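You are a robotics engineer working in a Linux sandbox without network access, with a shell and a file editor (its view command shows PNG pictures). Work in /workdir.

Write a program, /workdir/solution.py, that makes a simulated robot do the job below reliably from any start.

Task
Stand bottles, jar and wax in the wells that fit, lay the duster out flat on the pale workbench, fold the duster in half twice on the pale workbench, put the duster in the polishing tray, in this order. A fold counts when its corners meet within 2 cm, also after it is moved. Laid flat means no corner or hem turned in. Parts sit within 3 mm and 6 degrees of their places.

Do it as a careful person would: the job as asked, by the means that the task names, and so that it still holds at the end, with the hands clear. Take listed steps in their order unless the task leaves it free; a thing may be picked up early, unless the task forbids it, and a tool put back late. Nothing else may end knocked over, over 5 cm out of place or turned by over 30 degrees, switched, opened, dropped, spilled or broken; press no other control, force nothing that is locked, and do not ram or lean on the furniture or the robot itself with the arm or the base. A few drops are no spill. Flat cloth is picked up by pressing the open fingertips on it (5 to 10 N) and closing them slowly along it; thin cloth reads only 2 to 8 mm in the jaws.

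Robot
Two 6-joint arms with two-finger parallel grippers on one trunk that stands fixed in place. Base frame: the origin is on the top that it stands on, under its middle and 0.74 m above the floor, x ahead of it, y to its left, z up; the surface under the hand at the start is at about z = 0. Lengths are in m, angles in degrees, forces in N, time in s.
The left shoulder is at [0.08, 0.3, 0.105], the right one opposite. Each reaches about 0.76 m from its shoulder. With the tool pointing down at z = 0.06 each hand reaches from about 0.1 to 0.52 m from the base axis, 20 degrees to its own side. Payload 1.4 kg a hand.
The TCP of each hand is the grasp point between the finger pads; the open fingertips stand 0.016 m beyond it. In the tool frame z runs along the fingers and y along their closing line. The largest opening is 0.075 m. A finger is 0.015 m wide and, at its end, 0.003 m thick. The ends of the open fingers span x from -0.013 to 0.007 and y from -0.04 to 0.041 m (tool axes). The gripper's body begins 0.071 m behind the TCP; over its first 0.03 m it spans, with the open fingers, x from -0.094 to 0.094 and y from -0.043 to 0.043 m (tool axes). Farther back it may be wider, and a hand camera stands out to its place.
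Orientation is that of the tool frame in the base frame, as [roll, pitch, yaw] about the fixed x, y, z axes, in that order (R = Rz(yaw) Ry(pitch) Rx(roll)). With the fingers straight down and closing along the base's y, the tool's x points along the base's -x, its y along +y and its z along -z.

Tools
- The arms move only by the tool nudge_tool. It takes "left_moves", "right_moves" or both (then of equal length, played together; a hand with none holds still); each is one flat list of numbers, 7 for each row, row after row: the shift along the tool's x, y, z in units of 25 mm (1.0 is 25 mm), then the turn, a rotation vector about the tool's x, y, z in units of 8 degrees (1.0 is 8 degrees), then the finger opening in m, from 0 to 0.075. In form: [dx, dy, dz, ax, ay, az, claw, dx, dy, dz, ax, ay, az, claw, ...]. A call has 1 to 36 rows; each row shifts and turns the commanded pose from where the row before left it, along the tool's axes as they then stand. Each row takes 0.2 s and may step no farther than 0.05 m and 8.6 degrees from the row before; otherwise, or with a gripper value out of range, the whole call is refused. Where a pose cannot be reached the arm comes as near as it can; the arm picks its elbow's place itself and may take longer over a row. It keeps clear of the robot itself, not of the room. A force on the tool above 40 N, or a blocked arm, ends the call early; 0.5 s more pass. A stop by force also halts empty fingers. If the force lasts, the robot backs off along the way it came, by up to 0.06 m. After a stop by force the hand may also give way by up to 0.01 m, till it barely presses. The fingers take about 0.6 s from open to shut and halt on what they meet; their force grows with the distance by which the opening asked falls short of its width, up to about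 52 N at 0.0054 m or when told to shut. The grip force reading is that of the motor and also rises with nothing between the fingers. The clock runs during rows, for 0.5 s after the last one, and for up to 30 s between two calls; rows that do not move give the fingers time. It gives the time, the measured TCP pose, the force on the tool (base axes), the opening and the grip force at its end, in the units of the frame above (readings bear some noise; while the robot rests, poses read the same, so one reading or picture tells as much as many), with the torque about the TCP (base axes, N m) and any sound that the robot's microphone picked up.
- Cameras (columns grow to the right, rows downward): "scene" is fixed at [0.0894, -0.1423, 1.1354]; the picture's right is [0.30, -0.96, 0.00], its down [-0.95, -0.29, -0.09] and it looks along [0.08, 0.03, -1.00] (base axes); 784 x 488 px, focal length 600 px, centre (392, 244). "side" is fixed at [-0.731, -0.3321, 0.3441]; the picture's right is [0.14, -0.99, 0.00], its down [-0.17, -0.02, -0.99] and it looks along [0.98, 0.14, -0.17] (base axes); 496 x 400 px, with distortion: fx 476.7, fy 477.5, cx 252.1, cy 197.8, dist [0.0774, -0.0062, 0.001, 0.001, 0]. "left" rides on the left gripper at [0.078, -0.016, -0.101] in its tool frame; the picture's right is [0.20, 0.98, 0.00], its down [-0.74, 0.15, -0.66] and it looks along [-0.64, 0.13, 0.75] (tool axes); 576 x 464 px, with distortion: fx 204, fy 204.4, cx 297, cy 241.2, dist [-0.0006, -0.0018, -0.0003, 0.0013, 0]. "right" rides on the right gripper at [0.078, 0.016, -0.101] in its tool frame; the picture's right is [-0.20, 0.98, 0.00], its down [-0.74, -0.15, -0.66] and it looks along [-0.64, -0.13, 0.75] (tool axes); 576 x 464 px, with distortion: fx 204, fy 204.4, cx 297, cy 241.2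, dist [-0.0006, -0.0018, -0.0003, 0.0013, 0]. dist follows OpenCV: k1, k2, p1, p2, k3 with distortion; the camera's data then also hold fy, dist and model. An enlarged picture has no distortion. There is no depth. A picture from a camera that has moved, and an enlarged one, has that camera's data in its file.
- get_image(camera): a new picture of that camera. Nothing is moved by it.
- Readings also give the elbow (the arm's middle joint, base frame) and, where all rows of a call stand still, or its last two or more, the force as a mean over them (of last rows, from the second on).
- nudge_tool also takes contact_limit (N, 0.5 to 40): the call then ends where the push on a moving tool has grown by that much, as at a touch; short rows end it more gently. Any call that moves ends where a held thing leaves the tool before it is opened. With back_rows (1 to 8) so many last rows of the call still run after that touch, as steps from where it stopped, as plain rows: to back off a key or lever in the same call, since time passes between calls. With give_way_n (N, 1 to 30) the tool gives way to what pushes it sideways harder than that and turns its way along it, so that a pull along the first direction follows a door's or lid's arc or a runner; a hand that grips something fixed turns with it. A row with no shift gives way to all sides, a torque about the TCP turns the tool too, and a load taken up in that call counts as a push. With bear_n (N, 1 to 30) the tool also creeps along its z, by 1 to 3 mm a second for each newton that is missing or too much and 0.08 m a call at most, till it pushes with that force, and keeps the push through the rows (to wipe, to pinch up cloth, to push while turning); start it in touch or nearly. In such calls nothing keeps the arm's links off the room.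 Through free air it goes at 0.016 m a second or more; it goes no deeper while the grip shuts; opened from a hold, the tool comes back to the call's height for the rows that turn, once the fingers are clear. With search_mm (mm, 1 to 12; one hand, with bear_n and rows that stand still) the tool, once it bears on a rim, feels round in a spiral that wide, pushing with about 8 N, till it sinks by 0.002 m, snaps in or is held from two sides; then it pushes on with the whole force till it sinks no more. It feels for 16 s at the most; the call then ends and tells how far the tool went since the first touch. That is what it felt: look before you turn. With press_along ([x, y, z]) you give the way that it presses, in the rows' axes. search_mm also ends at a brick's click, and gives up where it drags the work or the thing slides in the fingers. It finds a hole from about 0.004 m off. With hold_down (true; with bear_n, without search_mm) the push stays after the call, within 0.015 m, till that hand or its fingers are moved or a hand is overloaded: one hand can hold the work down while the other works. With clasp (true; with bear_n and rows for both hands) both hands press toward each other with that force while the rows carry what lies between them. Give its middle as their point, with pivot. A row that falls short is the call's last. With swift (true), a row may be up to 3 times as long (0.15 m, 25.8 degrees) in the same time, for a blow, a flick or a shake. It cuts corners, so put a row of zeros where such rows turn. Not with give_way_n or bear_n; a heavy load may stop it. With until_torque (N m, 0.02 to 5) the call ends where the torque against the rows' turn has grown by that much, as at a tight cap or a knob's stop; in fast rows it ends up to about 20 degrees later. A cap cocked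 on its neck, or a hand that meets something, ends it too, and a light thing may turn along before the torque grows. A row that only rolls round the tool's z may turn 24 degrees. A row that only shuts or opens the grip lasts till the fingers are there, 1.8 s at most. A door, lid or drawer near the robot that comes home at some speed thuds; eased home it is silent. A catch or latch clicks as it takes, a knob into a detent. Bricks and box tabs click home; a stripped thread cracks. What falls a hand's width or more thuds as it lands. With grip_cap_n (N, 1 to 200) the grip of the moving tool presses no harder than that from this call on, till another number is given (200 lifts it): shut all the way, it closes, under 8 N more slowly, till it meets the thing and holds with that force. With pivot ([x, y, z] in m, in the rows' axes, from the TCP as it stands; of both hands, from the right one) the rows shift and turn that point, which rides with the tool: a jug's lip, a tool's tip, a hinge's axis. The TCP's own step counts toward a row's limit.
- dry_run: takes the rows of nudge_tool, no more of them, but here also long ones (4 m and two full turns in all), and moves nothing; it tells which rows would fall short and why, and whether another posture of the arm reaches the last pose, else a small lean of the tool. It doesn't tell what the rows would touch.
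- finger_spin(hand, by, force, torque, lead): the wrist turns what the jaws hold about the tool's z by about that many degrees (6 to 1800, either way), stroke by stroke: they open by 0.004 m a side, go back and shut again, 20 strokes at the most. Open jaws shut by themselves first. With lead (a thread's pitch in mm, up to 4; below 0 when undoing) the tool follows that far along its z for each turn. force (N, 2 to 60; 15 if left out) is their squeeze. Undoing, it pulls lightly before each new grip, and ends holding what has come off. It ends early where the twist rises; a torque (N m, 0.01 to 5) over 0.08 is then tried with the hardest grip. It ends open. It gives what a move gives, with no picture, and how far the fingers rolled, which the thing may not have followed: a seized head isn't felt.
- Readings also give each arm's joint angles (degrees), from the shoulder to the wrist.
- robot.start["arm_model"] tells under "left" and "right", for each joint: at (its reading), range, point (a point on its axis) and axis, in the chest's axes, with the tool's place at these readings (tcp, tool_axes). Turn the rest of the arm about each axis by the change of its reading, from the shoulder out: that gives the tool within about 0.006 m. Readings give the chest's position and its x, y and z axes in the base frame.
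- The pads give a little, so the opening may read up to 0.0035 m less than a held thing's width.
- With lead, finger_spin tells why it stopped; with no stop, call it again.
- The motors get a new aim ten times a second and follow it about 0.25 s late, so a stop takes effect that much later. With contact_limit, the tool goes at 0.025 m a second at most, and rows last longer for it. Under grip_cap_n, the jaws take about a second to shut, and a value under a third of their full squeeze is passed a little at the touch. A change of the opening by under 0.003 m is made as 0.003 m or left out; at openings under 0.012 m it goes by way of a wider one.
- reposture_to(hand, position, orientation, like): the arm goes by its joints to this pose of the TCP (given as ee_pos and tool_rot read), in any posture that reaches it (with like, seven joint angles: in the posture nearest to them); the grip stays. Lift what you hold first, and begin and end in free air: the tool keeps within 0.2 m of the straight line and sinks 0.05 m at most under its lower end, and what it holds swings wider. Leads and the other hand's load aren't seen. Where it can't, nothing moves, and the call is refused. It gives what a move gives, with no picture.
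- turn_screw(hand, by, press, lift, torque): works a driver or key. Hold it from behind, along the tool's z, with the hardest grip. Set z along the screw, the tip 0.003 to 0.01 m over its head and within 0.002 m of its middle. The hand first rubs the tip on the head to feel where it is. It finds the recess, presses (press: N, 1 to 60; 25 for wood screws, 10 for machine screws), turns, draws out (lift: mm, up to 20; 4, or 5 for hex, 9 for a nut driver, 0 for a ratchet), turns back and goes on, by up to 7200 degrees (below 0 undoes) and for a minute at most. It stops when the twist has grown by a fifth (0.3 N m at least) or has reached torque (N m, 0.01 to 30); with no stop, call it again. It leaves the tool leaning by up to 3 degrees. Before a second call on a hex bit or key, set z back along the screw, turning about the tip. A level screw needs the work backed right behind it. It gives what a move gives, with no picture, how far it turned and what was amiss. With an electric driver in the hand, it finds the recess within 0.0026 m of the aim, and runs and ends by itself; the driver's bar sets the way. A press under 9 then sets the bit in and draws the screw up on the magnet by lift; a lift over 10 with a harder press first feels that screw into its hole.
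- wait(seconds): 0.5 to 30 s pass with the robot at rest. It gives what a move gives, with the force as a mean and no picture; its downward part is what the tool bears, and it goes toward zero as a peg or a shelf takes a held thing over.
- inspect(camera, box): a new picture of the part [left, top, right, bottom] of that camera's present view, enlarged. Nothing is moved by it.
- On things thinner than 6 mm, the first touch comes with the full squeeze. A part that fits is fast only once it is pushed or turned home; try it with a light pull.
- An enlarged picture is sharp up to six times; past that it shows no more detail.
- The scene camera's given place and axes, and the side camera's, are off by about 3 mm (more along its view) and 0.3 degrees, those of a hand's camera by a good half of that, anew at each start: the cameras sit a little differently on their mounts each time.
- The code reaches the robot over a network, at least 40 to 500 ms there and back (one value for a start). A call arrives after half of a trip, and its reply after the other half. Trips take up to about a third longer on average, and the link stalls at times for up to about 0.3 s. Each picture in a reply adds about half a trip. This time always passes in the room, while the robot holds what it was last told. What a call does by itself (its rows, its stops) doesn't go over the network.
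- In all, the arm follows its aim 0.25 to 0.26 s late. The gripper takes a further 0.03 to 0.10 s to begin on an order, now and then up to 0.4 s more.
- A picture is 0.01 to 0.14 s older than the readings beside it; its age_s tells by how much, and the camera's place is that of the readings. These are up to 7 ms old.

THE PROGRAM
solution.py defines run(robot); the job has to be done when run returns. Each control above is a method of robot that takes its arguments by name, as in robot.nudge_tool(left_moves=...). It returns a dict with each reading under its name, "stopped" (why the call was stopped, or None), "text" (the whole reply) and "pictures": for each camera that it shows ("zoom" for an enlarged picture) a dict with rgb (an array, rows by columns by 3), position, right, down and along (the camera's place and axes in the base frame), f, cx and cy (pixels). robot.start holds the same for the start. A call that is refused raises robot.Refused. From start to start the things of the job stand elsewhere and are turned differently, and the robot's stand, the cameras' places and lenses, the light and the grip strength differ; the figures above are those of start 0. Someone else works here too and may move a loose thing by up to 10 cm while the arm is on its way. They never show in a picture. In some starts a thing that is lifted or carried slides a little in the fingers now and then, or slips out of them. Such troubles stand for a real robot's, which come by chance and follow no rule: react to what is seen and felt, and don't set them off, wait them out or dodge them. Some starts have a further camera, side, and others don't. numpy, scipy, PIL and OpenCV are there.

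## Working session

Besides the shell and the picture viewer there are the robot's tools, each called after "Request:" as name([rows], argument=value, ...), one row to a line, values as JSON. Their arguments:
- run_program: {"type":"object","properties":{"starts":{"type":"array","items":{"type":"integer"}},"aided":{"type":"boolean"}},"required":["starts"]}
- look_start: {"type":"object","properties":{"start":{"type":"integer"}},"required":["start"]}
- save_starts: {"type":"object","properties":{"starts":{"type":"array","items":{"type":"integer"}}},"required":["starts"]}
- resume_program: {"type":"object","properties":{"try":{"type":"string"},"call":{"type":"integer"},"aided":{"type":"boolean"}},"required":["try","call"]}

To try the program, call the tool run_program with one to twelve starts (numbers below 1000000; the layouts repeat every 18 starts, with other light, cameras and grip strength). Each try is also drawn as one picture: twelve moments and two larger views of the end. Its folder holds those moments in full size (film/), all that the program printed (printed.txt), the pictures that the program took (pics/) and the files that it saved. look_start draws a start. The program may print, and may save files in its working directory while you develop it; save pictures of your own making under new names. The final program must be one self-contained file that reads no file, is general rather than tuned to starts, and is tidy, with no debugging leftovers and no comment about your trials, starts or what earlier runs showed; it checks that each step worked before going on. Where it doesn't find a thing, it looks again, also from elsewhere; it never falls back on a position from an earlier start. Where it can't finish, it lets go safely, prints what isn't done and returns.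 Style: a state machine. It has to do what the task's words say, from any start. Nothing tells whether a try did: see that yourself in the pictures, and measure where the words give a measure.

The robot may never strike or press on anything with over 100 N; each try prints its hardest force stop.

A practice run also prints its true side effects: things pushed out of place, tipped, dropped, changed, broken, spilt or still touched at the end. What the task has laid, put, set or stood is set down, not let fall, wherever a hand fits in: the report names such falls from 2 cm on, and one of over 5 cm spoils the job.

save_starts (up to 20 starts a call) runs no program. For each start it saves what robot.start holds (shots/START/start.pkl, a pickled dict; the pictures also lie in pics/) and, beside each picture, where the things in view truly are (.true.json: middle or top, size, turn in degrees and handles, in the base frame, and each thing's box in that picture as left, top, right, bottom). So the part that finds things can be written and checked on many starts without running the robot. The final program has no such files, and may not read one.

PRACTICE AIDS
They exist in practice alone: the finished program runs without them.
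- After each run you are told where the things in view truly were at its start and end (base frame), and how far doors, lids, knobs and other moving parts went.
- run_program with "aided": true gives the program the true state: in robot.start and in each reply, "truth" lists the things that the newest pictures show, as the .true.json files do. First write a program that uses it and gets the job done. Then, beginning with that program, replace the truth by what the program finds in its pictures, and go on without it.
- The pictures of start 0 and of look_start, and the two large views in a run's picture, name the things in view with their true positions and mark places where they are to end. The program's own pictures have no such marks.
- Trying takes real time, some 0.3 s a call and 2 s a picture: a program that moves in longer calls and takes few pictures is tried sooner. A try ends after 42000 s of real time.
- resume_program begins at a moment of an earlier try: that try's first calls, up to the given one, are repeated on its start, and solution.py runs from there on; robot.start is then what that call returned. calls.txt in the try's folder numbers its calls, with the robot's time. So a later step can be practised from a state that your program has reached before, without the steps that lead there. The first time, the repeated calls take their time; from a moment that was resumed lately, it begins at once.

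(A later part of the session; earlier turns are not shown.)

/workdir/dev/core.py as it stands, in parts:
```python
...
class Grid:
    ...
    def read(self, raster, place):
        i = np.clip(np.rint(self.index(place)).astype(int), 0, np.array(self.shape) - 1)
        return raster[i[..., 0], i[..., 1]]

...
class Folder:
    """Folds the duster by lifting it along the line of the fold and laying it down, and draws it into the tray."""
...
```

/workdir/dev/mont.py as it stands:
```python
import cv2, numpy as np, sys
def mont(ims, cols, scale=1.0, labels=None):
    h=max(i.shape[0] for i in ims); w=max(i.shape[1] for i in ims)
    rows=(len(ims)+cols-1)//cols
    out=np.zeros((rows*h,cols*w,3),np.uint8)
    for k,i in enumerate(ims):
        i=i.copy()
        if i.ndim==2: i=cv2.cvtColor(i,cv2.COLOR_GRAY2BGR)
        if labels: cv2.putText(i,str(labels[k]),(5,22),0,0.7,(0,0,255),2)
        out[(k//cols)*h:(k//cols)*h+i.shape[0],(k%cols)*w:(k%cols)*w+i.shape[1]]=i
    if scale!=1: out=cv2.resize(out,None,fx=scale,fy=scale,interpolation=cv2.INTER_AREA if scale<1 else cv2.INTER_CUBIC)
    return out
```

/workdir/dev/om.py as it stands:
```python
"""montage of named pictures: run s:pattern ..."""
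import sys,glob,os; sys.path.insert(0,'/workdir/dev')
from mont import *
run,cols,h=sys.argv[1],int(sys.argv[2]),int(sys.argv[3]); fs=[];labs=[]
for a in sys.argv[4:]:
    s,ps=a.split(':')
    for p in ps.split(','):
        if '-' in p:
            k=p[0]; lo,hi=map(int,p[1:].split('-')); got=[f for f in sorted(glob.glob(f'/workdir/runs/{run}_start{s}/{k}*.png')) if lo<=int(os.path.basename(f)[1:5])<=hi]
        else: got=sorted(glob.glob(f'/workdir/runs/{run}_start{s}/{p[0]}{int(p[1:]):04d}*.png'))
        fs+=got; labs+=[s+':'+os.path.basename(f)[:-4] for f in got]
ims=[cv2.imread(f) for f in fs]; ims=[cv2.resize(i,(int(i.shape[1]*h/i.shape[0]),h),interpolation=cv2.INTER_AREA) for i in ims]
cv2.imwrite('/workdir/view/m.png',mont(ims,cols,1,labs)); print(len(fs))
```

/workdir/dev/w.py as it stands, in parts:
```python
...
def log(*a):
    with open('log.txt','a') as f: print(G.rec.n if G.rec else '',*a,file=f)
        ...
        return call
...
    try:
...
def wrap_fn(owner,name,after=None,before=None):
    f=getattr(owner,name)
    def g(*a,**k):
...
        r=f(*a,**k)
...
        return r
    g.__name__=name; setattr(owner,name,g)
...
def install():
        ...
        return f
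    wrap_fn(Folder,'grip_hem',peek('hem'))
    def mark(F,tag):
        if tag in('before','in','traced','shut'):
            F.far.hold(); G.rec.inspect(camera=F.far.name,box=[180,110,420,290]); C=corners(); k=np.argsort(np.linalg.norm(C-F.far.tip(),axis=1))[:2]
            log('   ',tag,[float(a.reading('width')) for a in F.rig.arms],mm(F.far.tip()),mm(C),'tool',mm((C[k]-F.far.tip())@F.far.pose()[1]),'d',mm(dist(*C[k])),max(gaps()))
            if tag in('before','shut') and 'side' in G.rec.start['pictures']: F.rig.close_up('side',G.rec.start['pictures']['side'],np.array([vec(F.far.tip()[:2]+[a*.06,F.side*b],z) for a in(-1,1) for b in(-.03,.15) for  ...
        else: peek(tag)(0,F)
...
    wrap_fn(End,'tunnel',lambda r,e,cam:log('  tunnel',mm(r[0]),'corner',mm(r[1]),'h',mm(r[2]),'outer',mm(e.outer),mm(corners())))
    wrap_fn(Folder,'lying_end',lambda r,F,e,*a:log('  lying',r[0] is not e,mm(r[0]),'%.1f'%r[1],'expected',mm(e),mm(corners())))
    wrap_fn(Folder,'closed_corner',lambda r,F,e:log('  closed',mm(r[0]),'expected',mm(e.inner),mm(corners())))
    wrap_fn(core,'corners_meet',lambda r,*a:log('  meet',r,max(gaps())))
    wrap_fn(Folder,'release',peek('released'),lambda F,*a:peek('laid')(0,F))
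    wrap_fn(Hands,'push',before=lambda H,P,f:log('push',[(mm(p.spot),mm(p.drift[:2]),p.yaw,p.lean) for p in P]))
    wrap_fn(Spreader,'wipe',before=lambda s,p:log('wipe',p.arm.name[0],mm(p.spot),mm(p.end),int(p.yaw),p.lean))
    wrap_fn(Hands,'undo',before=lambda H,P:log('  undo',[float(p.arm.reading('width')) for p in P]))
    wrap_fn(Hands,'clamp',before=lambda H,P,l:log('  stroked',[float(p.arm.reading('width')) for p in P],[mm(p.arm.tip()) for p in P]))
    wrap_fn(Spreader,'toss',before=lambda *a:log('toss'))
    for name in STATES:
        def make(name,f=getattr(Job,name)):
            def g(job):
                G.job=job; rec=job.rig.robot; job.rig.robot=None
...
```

Request:
run_program(starts=[44,45,54,55,56,57,58,59,60,61,64,65], aided=true)

```text
start 44: the program crashed; ended at 654 s after 358 calls; force stops 0; side effects: none; picture: runs/147_start44/film.png
truly, at the start (base frame, m): polishing tray middle [0.322, 0.097, 0.014], turned -117.0 degrees; shellac bottle middle [0.311, 0.041, 0.054], turned -117.0 degrees; oil bottle middle [0.259, 0.184, 0.046], turned -117.0 degrees; pumice jar middle [0.226, 0.095, 0.034], turned -117.0 degrees; wax stick middle [0.347, 0.135, 0.044], turned -117.0 degrees; duster middle [0.328, 0.651, 0.022], its own corners [[0.31, 0.525, 0.001], [0.247, 0.637, 0.001], [0.338, 0.711, 0.001], [0.434, 0.707, 0.001]], 26% lying open; pale workbench top [0.16, 0.345, 0.0], turned -90.0 degrees; polishing tray top [0.29, 0.113, 0.006], turned -117.0 degrees
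truly, at the end (base frame, m): polishing tray middle [0.282, -0.295, 0.014], turned -89.0 degrees; shellac bottle middle [0.398, -0.208, 0.054], turned -84.0 degrees; oil bottle middle [0.399, -0.263, 0.046], turned -127.0 degrees; pumice jar middle [0.4, -0.322, 0.034], turned -79.0 degrees; wax stick middle [0.4, -0.382, 0.044], turned -101.0 degrees; duster middle [0.296, 0.024, 0.002], its own corners [[0.382, 0.202, 0.003], [0.38, -0.15, 0.007], [0.376, -0.151, 0.004], [0.38, 0.192, 0.001]], 51% lying open; pale workbench top [0.16, 0.345, 0.0], turned -90.0 degrees; polishing tray top [0.246, -0.295, 0.006], turned -89.0 degrees
spread_duster: a pinch took no cloth
Traceback (most recent call last):
  File "solution.py", line 3, in run
    def run(robot): w.fresh(robot,minutes=62,redo=50)
                    ~~~~~~~^^^^^^^^^^^^^^^^^^^^^^^^^^
  File "/workdir/dev/w.py", line 107, in fresh
    G.rec=QuietRec(robot); G.stop=stop; install(); core.run(G.rec); log('end')
                                                   ~~~~~~~~^^^^^^^
  File "/workdir/dev/core.py", line 2591, in run
    state = getattr(job, state)()
  File "/workdir/dev/w.py", line 99, in g
    try: return f(job)
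                ~^^^^^
  File "/workdir/dev/core.py", line 2497, in check_strip
    self.folder.align_strip(outline)
    ~~~~~~~~~~~~~~~~~~~~~~~^^^^^^^^^
  File "/workdir/dev/core.py", line 2366, in align_strip
    return self.align(outline, End(outline, self.side).outer, goal, -90 * self.side, 0.07, (0.025, 10))
           ~~~~~~~~~~^^^^^^^^^^^^^^^^^^^^^^^^^^^^^^^^^^^^^^^^^^^^^^^^^^^^^^^^^^^^^^^^^^^^^^^^^^^^^^^^^^
  File "/workdir/dev/core.py", line 2352, in align
    self.hands.push([pinch], 8)
    ~~~~~~~~~~~~~~~^^^^^^^^^^^^
  File "/workdir/dev/w.py", line 33, in g
    if before: before(*a,**k)
               ~~~~~~^^^^^^^^
TypeError: install.<locals>.<lambda>() takes 2 positional arguments but 3 were given

start 45: the program crashed; ended at 1068 s after 546 calls; force stops 0; side effects: none; picture: runs/147_start45/film.png
truly, at the start (base frame, m): polishing tray middle [0.243, -0.012, 0.014], turned 29.0 degrees; shellac bottle middle [0.284, 0.028, 0.054], turned 29.0 degrees; oil bottle middle [0.244, -0.119, 0.046], turned 29.0 degrees; pumice jar middle [0.323, -0.065, 0.034], turned 29.0 degrees; wax stick middle [0.201, -0.029, 0.044], turned 29.0 degrees; duster middle [0.294, 0.571, 0.017], its own corners [[0.241, 0.458, 0.001], [0.215, 0.587, 0.001], [0.411, 0.645, 0.001], [0.406, 0.59, 0.001]], 27% lying open; pale workbench top [0.16, 0.345, 0.0], turned -90.0 degrees; polishing tray top [0.26, -0.043, 0.006], turned 29.0 degrees
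truly, at the end (base frame, m): polishing tray middle [0.281, -0.292, 0.014], turned 89.0 degrees; shellac bottle middle [0.163, -0.375, 0.054], turned 47.0 degrees; oil bottle middle [0.163, -0.32, 0.046], turned 55.0 degrees; pumice jar middle [0.165, -0.26, 0.034], turned 70.0 degrees; wax stick middle [0.166, -0.201, 0.044], turned 81.0 degrees; duster middle [0.299, 0.021, 0.002], its own corners [[0.381, -0.156, 0.014], [0.379, 0.196, 0.004], [0.379, 0.196, 0.001], [0.379, -0.151, 0.01]], 51% lying open; pale workbench top [0.16, 0.345, 0.0], turned -90.0 degrees; polishing tray top [0.317, -0.293, 0.006], turned 89.0 degrees
Traceback (most recent call last):
  File "solution.py", line 3, in run
    def run(robot): w.fresh(robot,minutes=62,redo=50)
                    ~~~~~~~^^^^^^^^^^^^^^^^^^^^^^^^^^
  File "/workdir/dev/w.py", line 107, in fresh
    G.rec=QuietRec(robot); G.stop=stop; install(); core.run(G.rec); log('end')
                                                   ~~~~~~~~^^^^^^^
  File "/workdir/dev/core.py", line 2591, in run
    state = getattr(job, state)()
  File "/workdir/dev/w.py", line 99, in g
    try: return f(job)
                ~^^^^^
  File "/workdir/dev/core.py", line 2497, in check_strip
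    self.folder.align_strip(outline)
    ~~~~~~~~~~~~~~~~~~~~~~~^^^^^^^^^
  File "/workdir/dev/core.py", line 2366, in align_strip
    return self.align(outline, End(outline, self.side).outer, goal, -90 * self.side, 0.07, (0.025, 10))
           ~~~~~~~~~~^^^^^^^^^^^^^^^^^^^^^^^^^^^^^^^^^^^^^^^^^^^^^^^^^^^^^^^^^^^^^^^^^^^^^^^^^^^^^^^^^^
  File "/workdir/dev/core.py", line 2352, in align
    self.hands.push([pinch], 8)
    ~~~~~~~~~~~~~~~^^^^^^^^^^^^
  File "/workdir/dev/w.py", line 33, in g
    if before: before(*a,**k)
               ~~~~~~^^^^^^^^
TypeError: install.<locals>.<lambda>() takes 2 positional arguments but 3 were given

start 54: the program crashed; ended at 852 s after 438 calls; force stops 0; side effects: none; picture: runs/147_start54/film.png
truly, at the start (base frame, m): polishing tray middle [0.227, -0.056, 0.014], turned 86.0 degrees; shellac bottle middle [0.216, 0.0, 0.054], turned 86.0 degrees; oil bottle middle [0.318, -0.113, 0.046], turned 86.0 degrees; pumice jar middle [0.315, -0.017, 0.034], turned 86.0 degrees; wax stick middle [0.219, -0.101, 0.044], turned 86.0 degrees; duster middle [0.281, -0.543, 0.02], its own corners [[0.243, -0.427, 0.001], [0.34, -0.489, 0.001], [0.264, -0.643, 0.001], [0.31, -0.592, 0.065]], 23% lying open; pale workbench top [0.34, -0.345, 0.0], turned 90.0 degrees; polishing tray top [0.263, -0.059, 0.006], turned 86.0 degrees
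truly, at the end (base frame, m): polishing tray middle [0.276, 0.285, 0.014], turned 92.0 degrees; shellac bottle middle [0.163, 0.195, 0.054], turned 71.0 degrees; oil bottle middle [0.161, 0.25, 0.046], turned 111.0 degrees; pumice jar middle [0.158, 0.31, 0.034], turned 34.0 degrees; wax stick middle [0.155, 0.369, 0.044], turned 68.0 degrees; duster middle [0.294, -0.027, 0.001], its own corners [[0.374, 0.149, 0.001], [0.378, -0.194, 0.003], [0.379, -0.206, 0.01], [0.373, 0.148, 0.014]], 52% lying open; pale workbench top [0.34, -0.345, 0.0], turned 90.0 degrees; polishing tray top [0.312, 0.287, 0.006], turned 92.0 degrees; yellow plug middle [0.115, -0.753, 0.007], turned -90.0 degrees; yellow plug middle [0.115, -0.807, 0.007], turned -90.0 degrees; yellow lead middle [0.024, -0.78, 0.003]; red plug middle [0.115, -0.861, 0.007], turned -90.0 degrees; red lead middle [0.024, -0.888, 0.003]; red plug middle [0.115, -0.915, 0.007], turned -90.0 degrees; white plug middle [0.115, -0.969, 0.007], turned -90.0 degrees; white lead middle [0.024, -0.996, 0.003]
spread_duster: a pinch took no cloth
Traceback (most recent call last):
  File "solution.py", line 3, in run
    def run(robot): w.fresh(robot,minutes=62,redo=50)
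                    ~~~~~~~^^^^^^^^^^^^^^^^^^^^^^^^^^
  File "/workdir/dev/w.py", line 107, in fresh
    G.rec=QuietRec(robot); G.stop=stop; install(); core.run(G.rec); log('end')
                                                   ~~~~~~~~^^^^^^^
  File "/workdir/dev/core.py", line 2591, in run
    state = getattr(job, state)()
  File "/workdir/dev/w.py", line 99, in g
    try: return f(job)
                ~^^^^^
  File "/workdir/dev/core.py", line 2497, in check_strip
    self.folder.align_strip(outline)
    ~~~~~~~~~~~~~~~~~~~~~~~^^^^^^^^^
  File "/workdir/dev/core.py", line 2366, in align_strip
    return self.align(outline, End(outline, self.side).outer, goal, -90 * self.side, 0.07, (0.025, 10))
           ~~~~~~~~~~^^^^^^^^^^^^^^^^^^^^^^^^^^^^^^^^^^^^^^^^^^^^^^^^^^^^^^^^^^^^^^^^^^^^^^^^^^^^^^^^^^
  File "/workdir/dev/core.py", line 2352, in align
    self.hands.push([pinch], 8)
    ~~~~~~~~~~~~~~~^^^^^^^^^^^^
  File "/workdir/dev/w.py", line 33, in g
    if before: before(*a,**k)
               ~~~~~~^^^^^^^^
TypeError: install.<locals>.<lambda>() takes 2 positional arguments but 3 were given

start 55: the program crashed; ended at 1007 s after 458 calls; force stops 0; side effects: none; picture: runs/147_start55/film.png
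truly, at the start (base frame, m): polishing tray middle [0.242, -0.007, 0.014], turned -164.0 degrees; shellac bottle middle [0.193, -0.037, 0.054], turned -164.0 degrees; oil bottle middle [0.263, 0.098, 0.046], turned -164.0 degrees; pumice jar middle [0.175, 0.061, 0.034], turned -164.0 degrees; wax stick middle [0.286, 0.0, 0.044], turned -164.0 degrees; duster middle [0.223, 0.576, 0.02], its own corners [[0.174, 0.469, 0.001], [0.145, 0.593, 0.001], [0.358, 0.639, 0.002], [0.277, 0.607, 0.062]], 25% lying open; pale workbench top [0.06, 0.345, 0.0], turned -90.0 degrees; polishing tray top [0.232, 0.027, 0.006], turned -164.0 degrees
truly, at the end (base frame, m): polishing tray middle [0.278, -0.296, 0.014], turned -89.0 degrees; shellac bottle middle [0.394, -0.209, 0.054], turned -94.0 degrees; oil bottle middle [0.395, -0.264, 0.046], turned -126.0 degrees; pumice jar middle [0.395, -0.325, 0.034], turned -99.0 degrees; wax stick middle [0.397, -0.383, 0.044], turned -104.0 degrees; duster middle [0.348, 0.009, -0.007], its own corners [[0.465, -0.173, -0.06], [0.468, 0.174, -0.071], [0.183, 0.191, 0.008], [0.199, -0.141, 0.001]], 80% lying open; pale workbench top [0.06, 0.345, 0.0], turned -90.0 degrees; polishing tray top [0.242, -0.296, 0.006], turned -89.0 degrees
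stand_containers: the oil bottle is not where it was
spread_duster: a pinch took no cloth
Traceback (most recent call last):
  File "solution.py", line 3, in run
    def run(robot): w.fresh(robot,minutes=62,redo=50)
                    ~~~~~~~^^^^^^^^^^^^^^^^^^^^^^^^^^
  File "/workdir/dev/w.py", line 107, in fresh
    G.rec=QuietRec(robot); G.stop=stop; install(); core.run(G.rec); log('end')
                                                   ~~~~~~~~^^^^^^^
  File "/workdir/dev/core.py", line 2591, in run
    state = getattr(job, state)()
  File "/workdir/dev/w.py", line 99, in g
    try: return f(job)
                ~^^^^^
  File "/workdir/dev/core.py", line 2481, in spread_duster
    self.spreader.step(outline)
    ~~~~~~~~~~~~~~~~~~^^^^^^^^^
  File "/workdir/dev/core.py", line 1877, in step
    return self.lay_inward(pair, not far_side and pair.span > 0.26)
           ~~~~~~~~~~~~~~~^^^^^^^^^^^^^^^^^^^^^^^^^^^^^^^^^^^^^^^^^
  File "/workdir/dev/w.py", line 34, in g
    r=f(*a,**k)
  File "/workdir/dev/core.py", line 1916, in lay_inward
    self.land(landing, pair.by_hem)
    ~~~~~~~~~^^^^^^^^^^^^^^^^^^^^^^
  File "/workdir/dev/core.py", line 1938, in land
    self.draw_in(vec(-overhang, -0.4 * overhang * self.room.open_side))
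    ~~~~~~~~~~~~^^^^^^^^^^^^^^^^^^^^^^^^^^^^^^^^^^^^^^^^^^^^^^^^^^^^^^^
  File "/workdir/dev/core.py", line 1946, in draw_in
    self.hands.push(both, 5)
    ~~~~~~~~~~~~~~~^^^^^^^^^
  File "/workdir/dev/w.py", line 33, in g
    if before: before(*a,**k)
               ~~~~~~^^^^^^^^
TypeError: install.<locals>.<lambda>() takes 2 positional arguments but 3 were given

start 56: the program crashed; ended at 920 s after 425 calls; force stops 0; side effects: none; picture: runs/147_start56/film.png
truly, at the start (base frame, m): polishing tray middle [0.345, 0.061, 0.014], turned 158.0 degrees; shellac bottle middle [0.289, 0.067, 0.054], turned 158.0 degrees; oil bottle middle [0.427, 0.131, 0.046], turned 158.0 degrees; pumice jar middle [0.335, 0.157, 0.034], turned 158.0 degrees; wax stick middle [0.385, 0.04, 0.044], turned 158.0 degrees; duster middle [0.304, 0.62, 0.022], its own corners [[0.247, 0.5, 0.001], [0.229, 0.632, 0.001], [0.359, 0.69, 0.001], [0.407, 0.646, 0.056]], 25% lying open; pale workbench top [0.16, 0.345, 0.0], turned -90.0 degrees; polishing tray top [0.359, 0.095, 0.006], turned 158.0 degrees
truly, at the end (base frame, m): polishing tray middle [0.278, -0.291, 0.014], turned 90.0 degrees; shellac bottle middle [0.161, -0.376, 0.054], turned 90.0 degrees; oil bottle middle [0.161, -0.321, 0.046], turned 102.0 degrees; pumice jar middle [0.16, -0.261, 0.034], turned 90.0 degrees; wax stick middle [0.161, -0.202, 0.044], turned 98.0 degrees; duster middle [0.29, 0.028, 0.002], its own corners [[0.374, 0.204, 0.001], [0.353, -0.126, 0.001], [0.372, -0.15, 0.004], [0.373, 0.199, 0.008]], 50% lying open; pale workbench top [0.16, 0.345, 0.0], turned -90.0 degrees; polishing tray top [0.314, -0.291, 0.006], turned 90.0 degrees; yellow plug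 middle [0.385, 0.753, 0.007], turned 90.0 degrees; yellow plug middle [0.385, 0.807, 0.007], turned 90.0 degrees
spread_duster: no free way for the right arm
spread_duster: a pinch took no cloth
Traceback (most recent call last):
  File "solution.py", line 3, in run
    def run(robot): w.fresh(robot,minutes=62,redo=50)
                    ~~~~~~~^^^^^^^^^^^^^^^^^^^^^^^^^^
  File "/workdir/dev/w.py", line 107, in fresh
    G.rec=QuietRec(robot); G.stop=stop; install(); core.run(G.rec); log('end')
                                                   ~~~~~~~~^^^^^^^
  File "/workdir/dev/core.py", line 2591, in run
    state = getattr(job, state)()
  File "/workdir/dev/w.py", line 99, in g
    try: return f(job)
                ~^^^^^
  File "/workdir/dev/core.py", line 2497, in check_strip
    self.folder.align_strip(outline)
    ~~~~~~~~~~~~~~~~~~~~~~~^^^^^^^^^
  File "/workdir/dev/core.py", line 2366, in align_strip
    return self.align(outline, End(outline, self.side).outer, goal, -90 * self.side, 0.07, (0.025, 10))
           ~~~~~~~~~~^^^^^^^^^^^^^^^^^^^^^^^^^^^^^^^^^^^^^^^^^^^^^^^^^^^^^^^^^^^^^^^^^^^^^^^^^^^^^^^^^^
  File "/workdir/dev/core.py", line 2352, in align
    self.hands.push([pinch], 8)
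    ~~~~~~~~~~~~~~~^^^^^^^^^^^^
  File "/workdir/dev/w.py", line 33, in g
    if before: before(*a,**k)
               ~~~~~~^^^^^^^^
TypeError: install.<locals>.<lambda>() takes 2 positional arguments but 3 were given

start 57: the program crashed; ended at 593 s after 348 calls; force stops 0; side effects: none; picture: runs/147_start57/film.png
truly, at the start (base frame, m): polishing tray middle [0.312, 0.009, 0.014], turned 23.0 degrees; shellac bottle middle [0.357, 0.044, 0.054], turned 23.0 degrees; oil bottle middle [0.304, -0.098, 0.046], turned 23.0 degrees; pumice jar middle [0.387, -0.052, 0.034], turned 23.0 degrees; wax stick middle [0.269, -0.004, 0.044], turned 23.0 degrees; duster middle [0.266, 0.511, 0.023], its own corners [[0.227, 0.405, 0.001], [0.202, 0.536, 0.005], [0.335, 0.567, 0.001], [0.239, 0.576, 0.019]], 19% lying open; pale workbench top [0.21, 0.295, 0.0], turned -90.0 degrees; polishing tray top [0.326, -0.024, 0.006], turned 23.0 degrees; yellow plug middle [0.435, 0.703, 0.007], turned 90.0 degrees
truly, at the end (base frame, m): polishing tray middle [0.282, -0.294, 0.014], turned 89.0 degrees; shellac bottle middle [0.163, -0.377, 0.054], turned 55.0 degrees; oil bottle middle [0.164, -0.321, 0.046], turned 124.0 degrees; pumice jar middle [0.166, -0.262, 0.034], turned 79.0 degrees; wax stick middle [0.167, -0.203, 0.044], turned 85.0 degrees; duster middle [0.296, 0.027, 0.001], its own corners [[0.382, 0.205, 0.002], [0.379, -0.149, 0.002], [0.378, -0.148, 0.001], [0.379, 0.203, 0.001]], 52% lying open; pale workbench top [0.21, 0.295, 0.0], turned -90.0 degrees; polishing tray top [0.318, -0.295, 0.006], turned 89.0 degrees
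Traceback (most recent call last):
  File "solution.py", line 3, in run
    def run(robot): w.fresh(robot,minutes=62,redo=50)
                    ~~~~~~~^^^^^^^^^^^^^^^^^^^^^^^^^^
  File "/workdir/dev/w.py", line 107, in fresh
    G.rec=QuietRec(robot); G.stop=stop; install(); core.run(G.rec); log('end')
                                                   ~~~~~~~~^^^^^^^
  File "/workdir/dev/core.py", line 2591, in run
    state = getattr(job, state)()
  File "/workdir/dev/w.py", line 99, in g
    try: return f(job)
                ~^^^^^
  File "/workdir/dev/core.py", line 2497, in check_strip
    self.folder.align_strip(outline)
    ~~~~~~~~~~~~~~~~~~~~~~~^^^^^^^^^
  File "/workdir/dev/core.py", line 2366, in align_strip
    return self.align(outline, End(outline, self.side).outer, goal, -90 * self.side, 0.07, (0.025, 10))
           ~~~~~~~~~~^^^^^^^^^^^^^^^^^^^^^^^^^^^^^^^^^^^^^^^^^^^^^^^^^^^^^^^^^^^^^^^^^^^^^^^^^^^^^^^^^^
  File "/workdir/dev/core.py", line 2352, in align
    self.hands.push([pinch], 8)
    ~~~~~~~~~~~~~~~^^^^^^^^^^^^
  File "/workdir/dev/w.py", line 33, in g
    if before: before(*a,**k)
               ~~~~~~^^^^^^^^
TypeError: install.<locals>.<lambda>() takes 2 positional arguments but 3 were given

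start 58: the program crashed; ended at 900 s after 452 calls; force stops 0; side effects: none; picture: runs/147_start58/film.png
truly, at the start (base frame, m): polishing tray middle [0.382, 0.024, 0.014], turned -172.0 degrees; shellac bottle middle [0.33, 0.001, 0.054], turned -172.0 degrees; oil bottle middle [0.417, 0.125, 0.046], turned -172.0 degrees; pumice jar middle [0.325, 0.101, 0.034], turned -172.0 degrees; wax stick middle [0.427, 0.025, 0.044], turned -172.0 degrees; duster middle [0.226, 0.581, 0.02], its own corners [[0.245, 0.476, 0.001], [0.156, 0.554, 0.001], [0.193, 0.681, 0.023], [0.217, 0.659, 0.017]], 20% lying open; pale workbench top [0.16, 0.345, 0.0], turned -90.0 degrees; polishing tray top [0.376, 0.059, 0.006], turned -172.0 degrees
truly, at the end (base frame, m): polishing tray middle [0.28, -0.288, 0.014], turned -89.0 degrees; shellac bottle middle [0.395, -0.2, 0.054], turned -83.0 degrees; oil bottle middle [0.396, -0.255, 0.046], turned -125.0 degrees; pumice jar middle [0.398, -0.315, 0.034], turned -86.0 degrees; wax stick middle [0.399, -0.374, 0.044], turned -100.0 degrees; duster middle [0.294, 0.028, 0.002], its own corners [[0.379, -0.149, 0.003], [0.374, 0.196, 0.001], [0.371, 0.208, 0.004], [0.378, -0.144, 0.001]], 51% lying open; pale workbench top [0.16, 0.345, 0.0], turned -90.0 degrees; polishing tray top [0.244, -0.289, 0.006], turned -89.0 degrees
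stand_containers: the oil bottle did not go into its well
stand_containers: the oil bottle is not where it was
Traceback (most recent call last):
  File "solution.py", line 3, in run
    def run(robot): w.fresh(robot,minutes=62,redo=50)
                    ~~~~~~~^^^^^^^^^^^^^^^^^^^^^^^^^^
  File "/workdir/dev/w.py", line 107, in fresh
    G.rec=QuietRec(robot); G.stop=stop; install(); core.run(G.rec); log('end')
                                                   ~~~~~~~~^^^^^^^
  File "/workdir/dev/core.py", line 2591, in run
    state = getattr(job, state)()
  File "/workdir/dev/w.py", line 99, in g
    try: return f(job)
                ~^^^^^
  File "/workdir/dev/core.py", line 2497, in check_strip
    self.folder.align_strip(outline)
    ~~~~~~~~~~~~~~~~~~~~~~~^^^^^^^^^
  File "/workdir/dev/core.py", line 2366, in align_strip
    return self.align(outline, End(outline, self.side).outer, goal, -90 * self.side, 0.07, (0.025, 10))
           ~~~~~~~~~~^^^^^^^^^^^^^^^^^^^^^^^^^^^^^^^^^^^^^^^^^^^^^^^^^^^^^^^^^^^^^^^^^^^^^^^^^^^^^^^^^^
  File "/workdir/dev/core.py", line 2352, in align
    self.hands.push([pinch], 8)
    ~~~~~~~~~~~~~~~^^^^^^^^^^^^
  File "/workdir/dev/w.py", line 33, in g
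    if before: before(*a,**k)
               ~~~~~~^^^^^^^^
TypeError: install.<locals>.<lambda>() takes 2 positional arguments but 3 were given

start 59: the program crashed; ended at 601 s after 336 calls; force stops 0; side effects: none; picture: runs/147_start59/film.png
truly, at the start (base frame, m): polishing tray middle [0.342, -0.052, 0.014], turned 177.0 degrees; shellac bottle middle [0.287, -0.064, 0.054], turned 177.0 degrees; oil bottle middle [0.397, 0.041, 0.046], turned 177.0 degrees; pumice jar middle [0.301, 0.035, 0.034], turned 177.0 degrees; wax stick middle [0.387, -0.059, 0.044], turned 177.0 degrees; duster middle [0.132, 0.553, 0.02], its own corners [[0.182, 0.432, 0.001], [0.074, 0.513, 0.001], [0.16, 0.686, 0.022], [0.083, 0.605, 0.042]], 22% lying open; pale workbench top [0.11, 0.295, 0.0], turned -90.0 degrees; polishing tray top [0.344, -0.016, 0.006], turned 177.0 degrees; yellow plug middle [0.335, 0.703, 0.007], turned 90.0 degrees
truly, at the end (base frame, m): polishing tray middle [0.29, -0.296, 0.014], turned 90.0 degrees; shellac bottle middle [0.172, -0.38, 0.054], turned 86.0 degrees; oil bottle middle [0.172, -0.325, 0.046], turned 69.0 degrees; pumice jar middle [0.173, -0.266, 0.034], turned 90.0 degrees; wax stick middle [0.174, -0.206, 0.044], turned 57.0 degrees; duster middle [0.347, 0.032, 0.001], its own corners [[0.529, -0.135, -0.01], [0.512, 0.22, 0.004], [0.195, 0.187, 0.001], [0.185, -0.15, 0.015]], 98% lying open; pale workbench top [0.11, 0.295, 0.0], turned -90.0 degrees; polishing tray top [0.326, -0.297, 0.006], turned 90.0 degrees
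Traceback (most recent call last):
  File "solution.py", line 3, in run
    def run(robot): w.fresh(robot,minutes=62,redo=50)
                    ~~~~~~~^^^^^^^^^^^^^^^^^^^^^^^^^^
  File "/workdir/dev/w.py", line 107, in fresh
    G.rec=QuietRec(robot); G.stop=stop; install(); core.run(G.rec); log('end')
                                                   ~~~~~~~~^^^^^^^
  File "/workdir/dev/core.py", line 2591, in run
    state = getattr(job, state)()
  File "/workdir/dev/w.py", line 99, in g
    try: return f(job)
                ~^^^^^
  File "/workdir/dev/core.py", line 2481, in spread_duster
    self.spreader.step(outline)
    ~~~~~~~~~~~~~~~~~~^^^^^^^^^
  File "/workdir/dev/core.py", line 1877, in step
    return self.lay_inward(pair, not far_side and pair.span > 0.26)
           ~~~~~~~~~~~~~~~^^^^^^^^^^^^^^^^^^^^^^^^^^^^^^^^^^^^^^^^^
  File "/workdir/dev/w.py", line 34, in g
    r=f(*a,**k)
  File "/workdir/dev/core.py", line 1916, in lay_inward
    self.land(landing, pair.by_hem)
    ~~~~~~~~~^^^^^^^^^^^^^^^^^^^^^^
  File "/workdir/dev/core.py", line 1938, in land
    self.draw_in(vec(-overhang, -0.4 * overhang * self.room.open_side))
    ~~~~~~~~~~~~^^^^^^^^^^^^^^^^^^^^^^^^^^^^^^^^^^^^^^^^^^^^^^^^^^^^^^^
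  File "/workdir/dev/core.py", line 1946, in draw_in
    self.hands.push(both, 5)
    ~~~~~~~~~~~~~~~^^^^^^^^^
  File "/workdir/dev/w.py", line 33, in g
    if before: before(*a,**k)
               ~~~~~~^^^^^^^^
TypeError: install.<locals>.<lambda>() takes 2 positional arguments but 3 were given

start 60: the program crashed; ended at 1060 s after 524 calls; force stops 0; side effects: none; picture: runs/147_start60/film.png
truly, at the start (base frame, m): polishing tray middle [0.365, -0.103, 0.014], turned 77.0 degrees; shellac bottle middle [0.363, -0.046, 0.054], turned 77.0 degrees; oil bottle middle [0.446, -0.173, 0.046], turned 77.0 degrees; pumice jar middle [0.458, -0.078, 0.034], turned 77.0 degrees; wax stick middle [0.35, -0.145, 0.044], turned 77.0 degrees; duster middle [0.23, 0.628, 0.024], its own corners [[0.275, 0.529, 0.001], [0.164, 0.594, 0.005], [0.222, 0.714, 0.027], [0.201, 0.671, 0.034]], 19% lying open; pale workbench top [0.16, 0.345, 0.0], turned -90.0 degrees; polishing tray top [0.4, -0.111, 0.006], turned 77.0 degrees
truly, at the end (base frame, m): polishing tray middle [0.276, -0.297, 0.014], turned 90.0 degrees; shellac bottle middle [0.159, -0.381, 0.054], turned 87.0 degrees; oil bottle middle [0.159, -0.326, 0.046], turned 132.0 degrees; pumice jar middle [0.159, -0.266, 0.034], turned 89.0 degrees; wax stick middle [0.16, -0.207, 0.044], turned 93.0 degrees; duster middle [0.291, 0.02, 0.001], its own corners [[0.373, 0.193, 0.002], [0.37, 0.188, 0.015], [0.373, -0.159, 0.006], [0.371, -0.153, 0.004]], 52% lying open; pale workbench top [0.16, 0.345, 0.0], turned -90.0 degrees; polishing tray top [0.312, -0.297, 0.006], turned 90.0 degrees
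Traceback (most recent call last):
  File "solution.py", line 3, in run
    def run(robot): w.fresh(robot,minutes=62,redo=50)
                    ~~~~~~~^^^^^^^^^^^^^^^^^^^^^^^^^^
  File "/workdir/dev/w.py", line 107, in fresh
    G.rec=QuietRec(robot); G.stop=stop; install(); core.run(G.rec); log('end')
                                                   ~~~~~~~~^^^^^^^
  File "/workdir/dev/core.py", line 2591, in run
    state = getattr(job, state)()
  File "/workdir/dev/w.py", line 99, in g
    try: return f(job)
                ~^^^^^
  File "/workdir/dev/core.py", line 2497, in check_strip
    self.folder.align_strip(outline)
    ~~~~~~~~~~~~~~~~~~~~~~~^^^^^^^^^
  File "/workdir/dev/core.py", line 2366, in align_strip
    return self.align(outline, End(outline, self.side).outer, goal, -90 * self.side, 0.07, (0.025, 10))
           ~~~~~~~~~~^^^^^^^^^^^^^^^^^^^^^^^^^^^^^^^^^^^^^^^^^^^^^^^^^^^^^^^^^^^^^^^^^^^^^^^^^^^^^^^^^^
  File "/workdir/dev/core.py", line 2352, in align
    self.hands.push([pinch], 8)
    ~~~~~~~~~~~~~~~^^^^^^^^^^^^
  File "/workdir/dev/w.py", line 33, in g
    if before: before(*a,**k)
               ~~~~~~^^^^^^^^
TypeError: install.<locals>.<lambda>() takes 2 positional arguments but 3 were given

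start 61: the program crashed; ended at 663 s after 327 calls; force stops 0; side effects: none; picture: runs/147_start61/film.png
truly, at the start (base frame, m): polishing tray middle [0.379, -0.026, 0.014], turned -93.0 degrees; shellac bottle middle [0.391, -0.082, 0.054], turned -93.0 degrees; oil bottle middle [0.287, 0.028, 0.046], turned -93.0 degrees; pumice jar middle [0.292, -0.067, 0.034], turned -93.0 degrees; wax stick middle [0.386, 0.019, 0.044], turned -93.0 degrees; duster middle [0.313, 0.556, 0.023], its own corners [[0.363, 0.456, 0.001], [0.258, 0.538, 0.006], [0.25, 0.647, 0.049], [0.256, 0.535, 0.06]], 19% lying open; polishing tray top [0.343, -0.024, 0.006], turned -93.0 degrees; yellow plug middle [0.435, 0.703, 0.007], turned 90.0 degrees
truly, at the end (base frame, m): polishing tray middle [0.284, -0.29, 0.014], turned -90.0 degrees; shellac bottle middle [0.401, -0.205, 0.054], turned -65.0 degrees; oil bottle middle [0.401, -0.26, 0.046], turned -70.0 degrees; pumice jar middle [0.401, -0.319, 0.034], turned -79.0 degrees; wax stick middle [0.401, -0.379, 0.044], turned -77.0 degrees; duster middle [0.299, 0.031, 0.001], its own corners [[0.384, 0.206, 0.001], [0.381, -0.144, 0.012], [0.377, -0.144, 0.001], [0.381, 0.202, 0.001]], 50% lying open; pale workbench top [0.21, 0.295, 0.0], turned -90.0 degrees; polishing tray top [0.248, -0.29, 0.006], turned -90.0 degrees
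Traceback (most recent call last):
  File "solution.py", line 3, in run
    def run(robot): w.fresh(robot,minutes=62,redo=50)
                    ~~~~~~~^^^^^^^^^^^^^^^^^^^^^^^^^^
  File "/workdir/dev/w.py", line 107, in fresh
    G.rec=QuietRec(robot); G.stop=stop; install(); core.run(G.rec); log('end')
                                                   ~~~~~~~~^^^^^^^
  File "/workdir/dev/core.py", line 2591, in run
    state = getattr(job, state)()
  File "/workdir/dev/w.py", line 99, in g
    try: return f(job)
                ~^^^^^
  File "/workdir/dev/core.py", line 2497, in check_strip
    self.folder.align_strip(outline)
    ~~~~~~~~~~~~~~~~~~~~~~~^^^^^^^^^
  File "/workdir/dev/core.py", line 2366, in align_strip
    return self.align(outline, End(outline, self.side).outer, goal, -90 * self.side, 0.07, (0.025, 10))
           ~~~~~~~~~~^^^^^^^^^^^^^^^^^^^^^^^^^^^^^^^^^^^^^^^^^^^^^^^^^^^^^^^^^^^^^^^^^^^^^^^^^^^^^^^^^^
  File "/workdir/dev/core.py", line 2352, in align
    self.hands.push([pinch], 8)
    ~~~~~~~~~~~~~~~^^^^^^^^^^^^
  File "/workdir/dev/w.py", line 33, in g
    if before: before(*a,**k)
               ~~~~~~^^^^^^^^
TypeError: install.<locals>.<lambda>() takes 2 positional arguments but 3 were given

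start 64: the program crashed; ended at 839 s after 419 calls; force stops 0; side effects: none; picture: runs/147_start64/film.png
truly, at the start (base frame, m): polishing tray middle [0.34, -0.131, 0.014], turned -15.0 degrees; shellac bottle middle [0.397, -0.131, 0.054], turned -15.0 degrees; oil bottle middle [0.267, -0.209, 0.046], turned -15.0 degrees; pumice jar middle [0.361, -0.225, 0.034], turned -15.0 degrees; wax stick middle [0.298, -0.114, 0.044], turned -15.0 degrees; duster middle [0.305, 0.626, 0.022], its own corners [[0.29, 0.507, 0.001], [0.225, 0.631, 0.001], [0.325, 0.679, 0.001], [0.389, 0.606, 0.001]], 23% lying open; pale workbench top [0.16, 0.345, 0.0], turned -90.0 degrees; polishing tray top [0.331, -0.166, 0.006], turned -15.0 degrees
truly, at the end (base frame, m): polishing tray middle [0.285, -0.288, 0.014], turned -89.0 degrees; shellac bottle middle [0.4, -0.2, 0.054], turned -69.0 degrees; oil bottle middle [0.402, -0.255, 0.046], turned -91.0 degrees; pumice jar middle [0.403, -0.315, 0.034], turned -65.0 degrees; wax stick middle [0.405, -0.374, 0.044], turned -70.0 degrees; duster middle [0.296, 0.028, 0.002], its own corners [[0.376, -0.149, 0.008], [0.377, 0.199, 0.016], [0.38, 0.204, 0.005], [0.359, -0.131, 0.001]], 50% lying open; pale workbench top [0.16, 0.345, 0.0], turned -90.0 degrees; polishing tray top [0.249, -0.289, 0.006], turned -89.0 degrees; yellow plug middle [0.385, 0.753, 0.007], turned 90.0 degrees
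Traceback (most recent call last):
  File "solution.py", line 3, in run
    def run(robot): w.fresh(robot,minutes=62,redo=50)
                    ~~~~~~~^^^^^^^^^^^^^^^^^^^^^^^^^^
  File "/workdir/dev/w.py", line 107, in fresh
    G.rec=QuietRec(robot); G.stop=stop; install(); core.run(G.rec); log('end')
                                                   ~~~~~~~~^^^^^^^
  File "/workdir/dev/core.py", line 2591, in run
    state = getattr(job, state)()
  File "/workdir/dev/w.py", line 99, in g
    try: return f(job)
                ~^^^^^
  File "/workdir/dev/core.py", line 2497, in check_strip
    self.folder.align_strip(outline)
    ~~~~~~~~~~~~~~~~~~~~~~~^^^^^^^^^
  File "/workdir/dev/core.py", line 2366, in align_strip
    return self.align(outline, End(outline, self.side).outer, goal, -90 * self.side, 0.07, (0.025, 10))
           ~~~~~~~~~~^^^^^^^^^^^^^^^^^^^^^^^^^^^^^^^^^^^^^^^^^^^^^^^^^^^^^^^^^^^^^^^^^^^^^^^^^^^^^^^^^^
  File "/workdir/dev/core.py", line 2352, in align
    self.hands.push([pinch], 8)
    ~~~~~~~~~~~~~~~^^^^^^^^^^^^
  File "/workdir/dev/w.py", line 33, in g
    if before: before(*a,**k)
               ~~~~~~^^^^^^^^
TypeError: install.<locals>.<lambda>() takes 2 positional arguments but 3 were given

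start 65: the program crashed; ended at 1226 s after 564 calls; force stops 0; side effects: none; picture: runs/147_start65/film.png
truly, at the start (base frame, m): polishing tray middle [0.284, 0.064, 0.014], turned -107.0 degrees; shellac bottle middle [0.282, 0.007, 0.054], turned -107.0 degrees; oil bottle middle [0.208, 0.14, 0.046], turned -107.0 degrees; pumice jar middle [0.19, 0.046, 0.034], turned -107.0 degrees; wax stick middle [0.302, 0.106, 0.044], turned -107.0 degrees; duster middle [0.179, 0.561, 0.021], its own corners [[0.237, 0.445, 0.001], [0.134, 0.538, 0.001], [0.219, 0.629, 0.026], [0.163, 0.622, 0.055]], 21% lying open; pale workbench top [0.16, 0.295, 0.0], turned -90.0 degrees; polishing tray top [0.249, 0.075, 0.006], turned -107.0 degrees; yellow plug middle [0.385, 0.703, 0.007], turned 90.0 degrees
truly, at the end (base frame, m): polishing tray middle [0.28, -0.293, 0.014], turned -89.0 degrees; shellac bottle middle [0.396, -0.207, 0.054], turned -75.0 degrees; oil bottle middle [0.397, -0.261, 0.046], turned -87.0 degrees; pumice jar middle [0.397, -0.321, 0.034], turned -82.0 degrees; wax stick middle [0.399, -0.38, 0.044], turned -81.0 degrees; duster middle [0.291, 0.027, 0.001], its own corners [[0.37, 0.203, 0.001], [0.372, -0.145, 0.001], [0.375, -0.15, 0.001], [0.365, 0.194, 0.023]], 51% lying open; pale workbench top [0.16, 0.295, 0.0], turned -90.0 degrees; polishing tray top [0.244, -0.293, 0.006], turned -89.0 degrees; wiring chart middle [0.001, 0.865, 0.133], turned 90.0 degrees
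spread_duster: a pinch took no cloth
spread_duster: a pinch took no cloth
spread_duster: a pinch took no cloth
spread_duster: no free way for the right arm
Traceback (most recent call last):
  File "solution.py", line 3, in run
    def run(robot): w.fresh(robot,minutes=62,redo=50)
                    ~~~~~~~^^^^^^^^^^^^^^^^^^^^^^^^^^
  File "/workdir/dev/w.py", line 107, in fresh
    G.rec=QuietRec(robot); G.stop=stop; install(); core.run(G.rec); log('end')
                                                   ~~~~~~~~^^^^^^^
  File "/workdir/dev/core.py", line 2591, in run
    state = getattr(job, state)()
  File "/workdir/dev/w.py", line 99, in g
    try: return f(job)
                ~^^^^^
  File "/workdir/dev/core.py", line 2497, in check_strip
    self.folder.align_strip(outline)
    ~~~~~~~~~~~~~~~~~~~~~~~^^^^^^^^^
  File "/workdir/dev/core.py", line 2366, in align_strip
    return self.align(outline, End(outline, self.side).outer, goal, -90 * self.side, 0.07, (0.025, 10))
           ~~~~~~~~~~^^^^^^^^^^^^^^^^^^^^^^^^^^^^^^^^^^^^^^^^^^^^^^^^^^^^^^^^^^^^^^^^^^^^^^^^^^^^^^^^^^
  File "/workdir/dev/core.py", line 2352, in align
    self.hands.push([pinch], 8)
    ~~~~~~~~~~~~~~~^^^^^^^^^^^^
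  File "/workdir/dev/w.py", line 33, in g
    if before: before(*a,**k)
               ~~~~~~^^^^^^^^
TypeError: install.<locals>.<lambda>() takes 2 positional arguments but 3 were given
```

```bash
cd /workdir; python3 - <<'EOF'
f='/workdir/dev/w.py'; s=open(f).read()
s=s.replace("""        if before: before(*a,**k)
        r=f(*a,**k)
        if after: after(r,*a,**k)
""","""        safe(before,*a,**k)
        r=f(*a,**k)
        safe(after,r,*a,**k)
""")
s=s.replace("def wrap_fn(","""def safe(hook,*a,**k):
    try:
        if hook: hook(*a,**k)
    except Exception as e: log('  HOOK',repr(e))
def wrap_fn(""")
s=s.replace("before=lambda H,P:log('push'","before=lambda H,P,f:log('push'")
s=s.replace("    Folder.mark=mark","    Folder.mark=lambda F,tag:safe(mark,F,tag)")
open(f,'w').write(s)
EOF
python3 dev/sq.py 147 44,45,54,55,56,57,58,59,60,61,64,65; grep -h -B4 "took no cloth" runs/147_start*/log.txt | grep -v "^--" | cut -c1-170 | grep -E "take|stroked"
```

```text
## 44 <park> <fetch> 190:.13 T 207:.26 G35 230:.31 i29 255:.47 i23 278:.66 X(pinch took no) 294:.78 O30 315:.62 h G33 340:.96[348,351,344,351]s9z6 <fold> 341:.96[347,351,344,351]s9z6 <check> 358:.49 X(takes 2 positional)
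## 45 <park> <fetch> 196:.24 T 212:.20 G36 245:.38 i25 269:.45 i24 292:.60 i24 317:.76 O30 340:.65 h G32 366:.94[348,349,350,326]s9z11 O33 390:.51 h G31 412:.92[339,352,337,338]s10z3 W 423:.92[339,352,337,338]s9z3 O33 444:.57 h G31 467:.93[332,352,342,340]s10z6 W 479:.93[335,352,342,340]s12z6 O33 502:.57 h G30 527:.94[342,349,344,341]s8z3 <fold> 528:.94[342,348,344,341]s8z3 <check> 546:.49 X(takes 2 positional)
## 54 <park> <fetch> 214:.17 T 231:.18 i28 260:.33 X(pinch took no) 280:.35 G37 304:.55 i31 327:.78 O33 350:.73 h G31 373:.93[345,352,324,354]s18z1 h O32 397:.66 h G31 420:.96[346,352,346,349]s8z13 <fold> <check> 438:.50 X(takes 2 positional)
## 55 <park> <fetch> 226:.14 T 242:.19 T 258:.16 T 274:.13 T T 303:.23 X(pinch took no) i20 347:.55 i23 i21 394:.64 i29 418:.71 O33 439:.42 h G33 X(takes 2 positional)
## 56 <park> <fetch> 193:.17 T 210:.25 i32 237:.38 i21 262:.42 i24 284:.40 X(free way for) i25 312:.42 X(pinch took no) 334:.40 i21 359:.78 O30 382:.66 h G33 407:.96[340,350,353,350]s10z11 <fold> 408:.96[340,350,352,350]s10z11 <check> 425:.49 X(takes 2 positional)
## 57 <park> <fetch> 212:.16 T 229:.24 G37 258:.43 i29 282:.83 O34 305:.78 h G33 330:.98[349,352,348,354]s5z1 <fold> <check> 348:.50 X(takes 2 positional)
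## 58 <park> <fetch> 253:.07 T 269:.26 G26 294:.63 i25 317:.66 i25 339:.69 i25 364:.79 G30 391:.92[336,353,353,324]s25z9 O33 412:.62 h G32 435:.97[351,347,347,353]s8z7 <fold> 436:.97[350,346,347,354]s9z7 <check> 452:.49 X(takes 2 positional)
## 59 <park> <fetch> 200:.21 T 215:.18 i16 240:.17 G29 263:.44 i25 287:.77 G31 313:.91[344,343,352,325]s21z4 h G33 X(takes 2 positional)
## 60 <park> <fetch> 183:.16 T 198:.26 G28 225:.51 i33 248:.89 h G33 272:.88 h G34 299:.87 h G32 323:.95[350,356,356,327]s14z16 O32 347:.58(part) h G32 376:.98[352,351,351,357]s15z9(part) W 390:.98[352,351,350,357]s15z9(part) h O33 415:.55 h G33 444:.98[351,350,347,355]s11z17(part) W h O33 482:.71(part) h G33 508:.98[357,353,353,349]s13z12 <fold> <check> 524:.50 X(takes 2 positional)
## 61 <park> <fetch> 187:.16(part) T 205:.22 G37 237:.42 i30 260:.76 O30 283:.79 h G31 308:.96[345,350,345,350]s8z7 <fold> 309:.96[346,350,345,350]s8z7 <check> 327:.49 X(takes 2 positional)
## 64 <park> <fetch> 188:.19 T 204:.22 G26 231:.34 i34 256:.73 i26 278:.59 i20 302:.68 i26 323:.73 i27 348:.78 O28 371:.51 G33 400:.97[351,337,354,355]s10z18 <fold> <check> 419:.50 X(takes 2 positional)
## 65 <park> <fetch> 195:.21 T 210:.20 X(pinch took no) 229:.19 G28 258:.45 i30 284:.83 X(pinch took no) 304:.81 O29 328:.56 X(pinch took no) 348:.53 i26 371:.50 X(free way for) i22 398:.62 i26 423:.65 G27 451:.71 O29 474:.60 h G31 499:.96[350,354,343,349]s13z5 h O33 521:.52 h G31 546:.95[349,352,344,342]s11z19 <fold> <check> 564:.49 X(takes 2 positional)
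278 take [('l', '[207,113]', -2, 0, 'c0:35'), ('r', '[474,122]', 87, 40, 'c1:39')]
284   stroked [0.0, 0.0017] ['[202,96,1]', '[458,146,4]']
289   XX Setback('a pinch took no cloth') < clamp < gather < take < step < spread_duster
260 take [('l', '[237,143]', -86, 0, 'c0:39'), ('r', '[259,-164]', 93, 0, 'c3:35')]
270   stroked [0.002, 0.0] ['[220,142,0]', '[243,-167,1]']
275   XX Setback('a pinch took no cloth') < clamp < gather < take < step < spread_duster
303 take [('l', '[370,148]', -101, 25, 'c3:44'), ('r', '[372,-13]', -11, 0, 'c2:44')]
313   stroked [0.0024, 0.0] ['[354,147,2]', '[369,8,1]']
318   XX Setback('a pinch took no cloth') < clamp < gather < take < step < spread_duster
312 take [('l', '[207,-80]', -2, 25, 'c1:63'), ('r', '[367,-107]', 87, 10, 'c2:29')]
324   stroked [0.0, 0.002] ['[213,-69,4]', '[349,-105,1]']
329   XX Setback('a pinch took no cloth') < clamp < gather < take < step < spread_duster
210 take [('l', '[268,145]', -41, 35, 'c1:41'), ('r', '[376,28]', 93, 5, 'c2:32')]
219   stroked [0.0031, 0.0] ['[296,150,7]', '[365,24,0]']
224   XX Setback('a pinch took no cloth') < clamp < gather < take < step < spread_duster
284 take [('l', '[474,158]', -94, 15, 'c1:33'), ('r', '[230,158]', -49, -25, 'c2:32')]
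294   stroked [0.0034, 0.0] ['[460,156,1]', '[218,170,2]']
299   XX Setback('a pinch took no cloth') < clamp < gather < take < step < spread_duster
328 take [('l', '[313,124]', -45, 0, 'c3:17'), ('r', '[314,-109]', 89, 10, 'c0:35')]
338   stroked [0.0, 0.0] ['[323,138,0]', '[330,-109,1]']
343   XX Setback('a pinch took no cloth') < clamp < gather < take < step < spread_duster
```

```bash
cd /workdir; grep -E "see" runs/147_start56/log.txt | tail -3; grep -E "see" runs/147_start64/log.txt | tail -3; python3 dev/om.py 147 4 420 56:o408,o425 64:o400,o419
```

```text
407 see [[194,203,11],[167,-135,9],[515,-173,3],[539,173,6]] 0.97 top 0.011 share 0.96 [340,350,353,350] stray 10 [6,4,3,3] whole 1 [339, 494, 346, 350, 482, 346]
408 see [[194,203,11],[167,-135,9],[515,-173,3],[539,173,6]] 0.97 top 0.011 share 0.96 [340,350,352,350] stray 10 [6,3,3,3] whole 1 [339, 494, 346, 350, 482, 346]
425 see [[374,204,1],[353,-126,1],[372,-150,4],[373,199,8]] 0.5 top 0.015 share 0.49 [176,352,174,358] stray 6 [2,2,3,5] whole 1 [330, 354, 8, 30, 325, 349]
400 see [[490,-134,5],[488,214,15],[135,211,1],[155,-133,18]] 0.98 top 0.018 share 0.97 [351,337,354,355] stray 10 [2,2,1,6] whole 1 [348, 495, 335, 353, 480, 345]
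401 see [[490,-134,5],[488,214,15],[135,211,1],[155,-133,18]] 0.98 top 0.018 share 0.97 [351,337,354,355] stray 10 [4,2,1,5] whole 1 [348, 495, 335, 353, 480, 345]
419 see [[376,-149,8],[377,199,16],[380,204,5],[359,-131,1]] 0.5 top 0.016 share 0.50 [177,354,177,354] stray 6 [2,1,2,2] whole 1 [348, 353, 25, 12, 330, 335]
4
```

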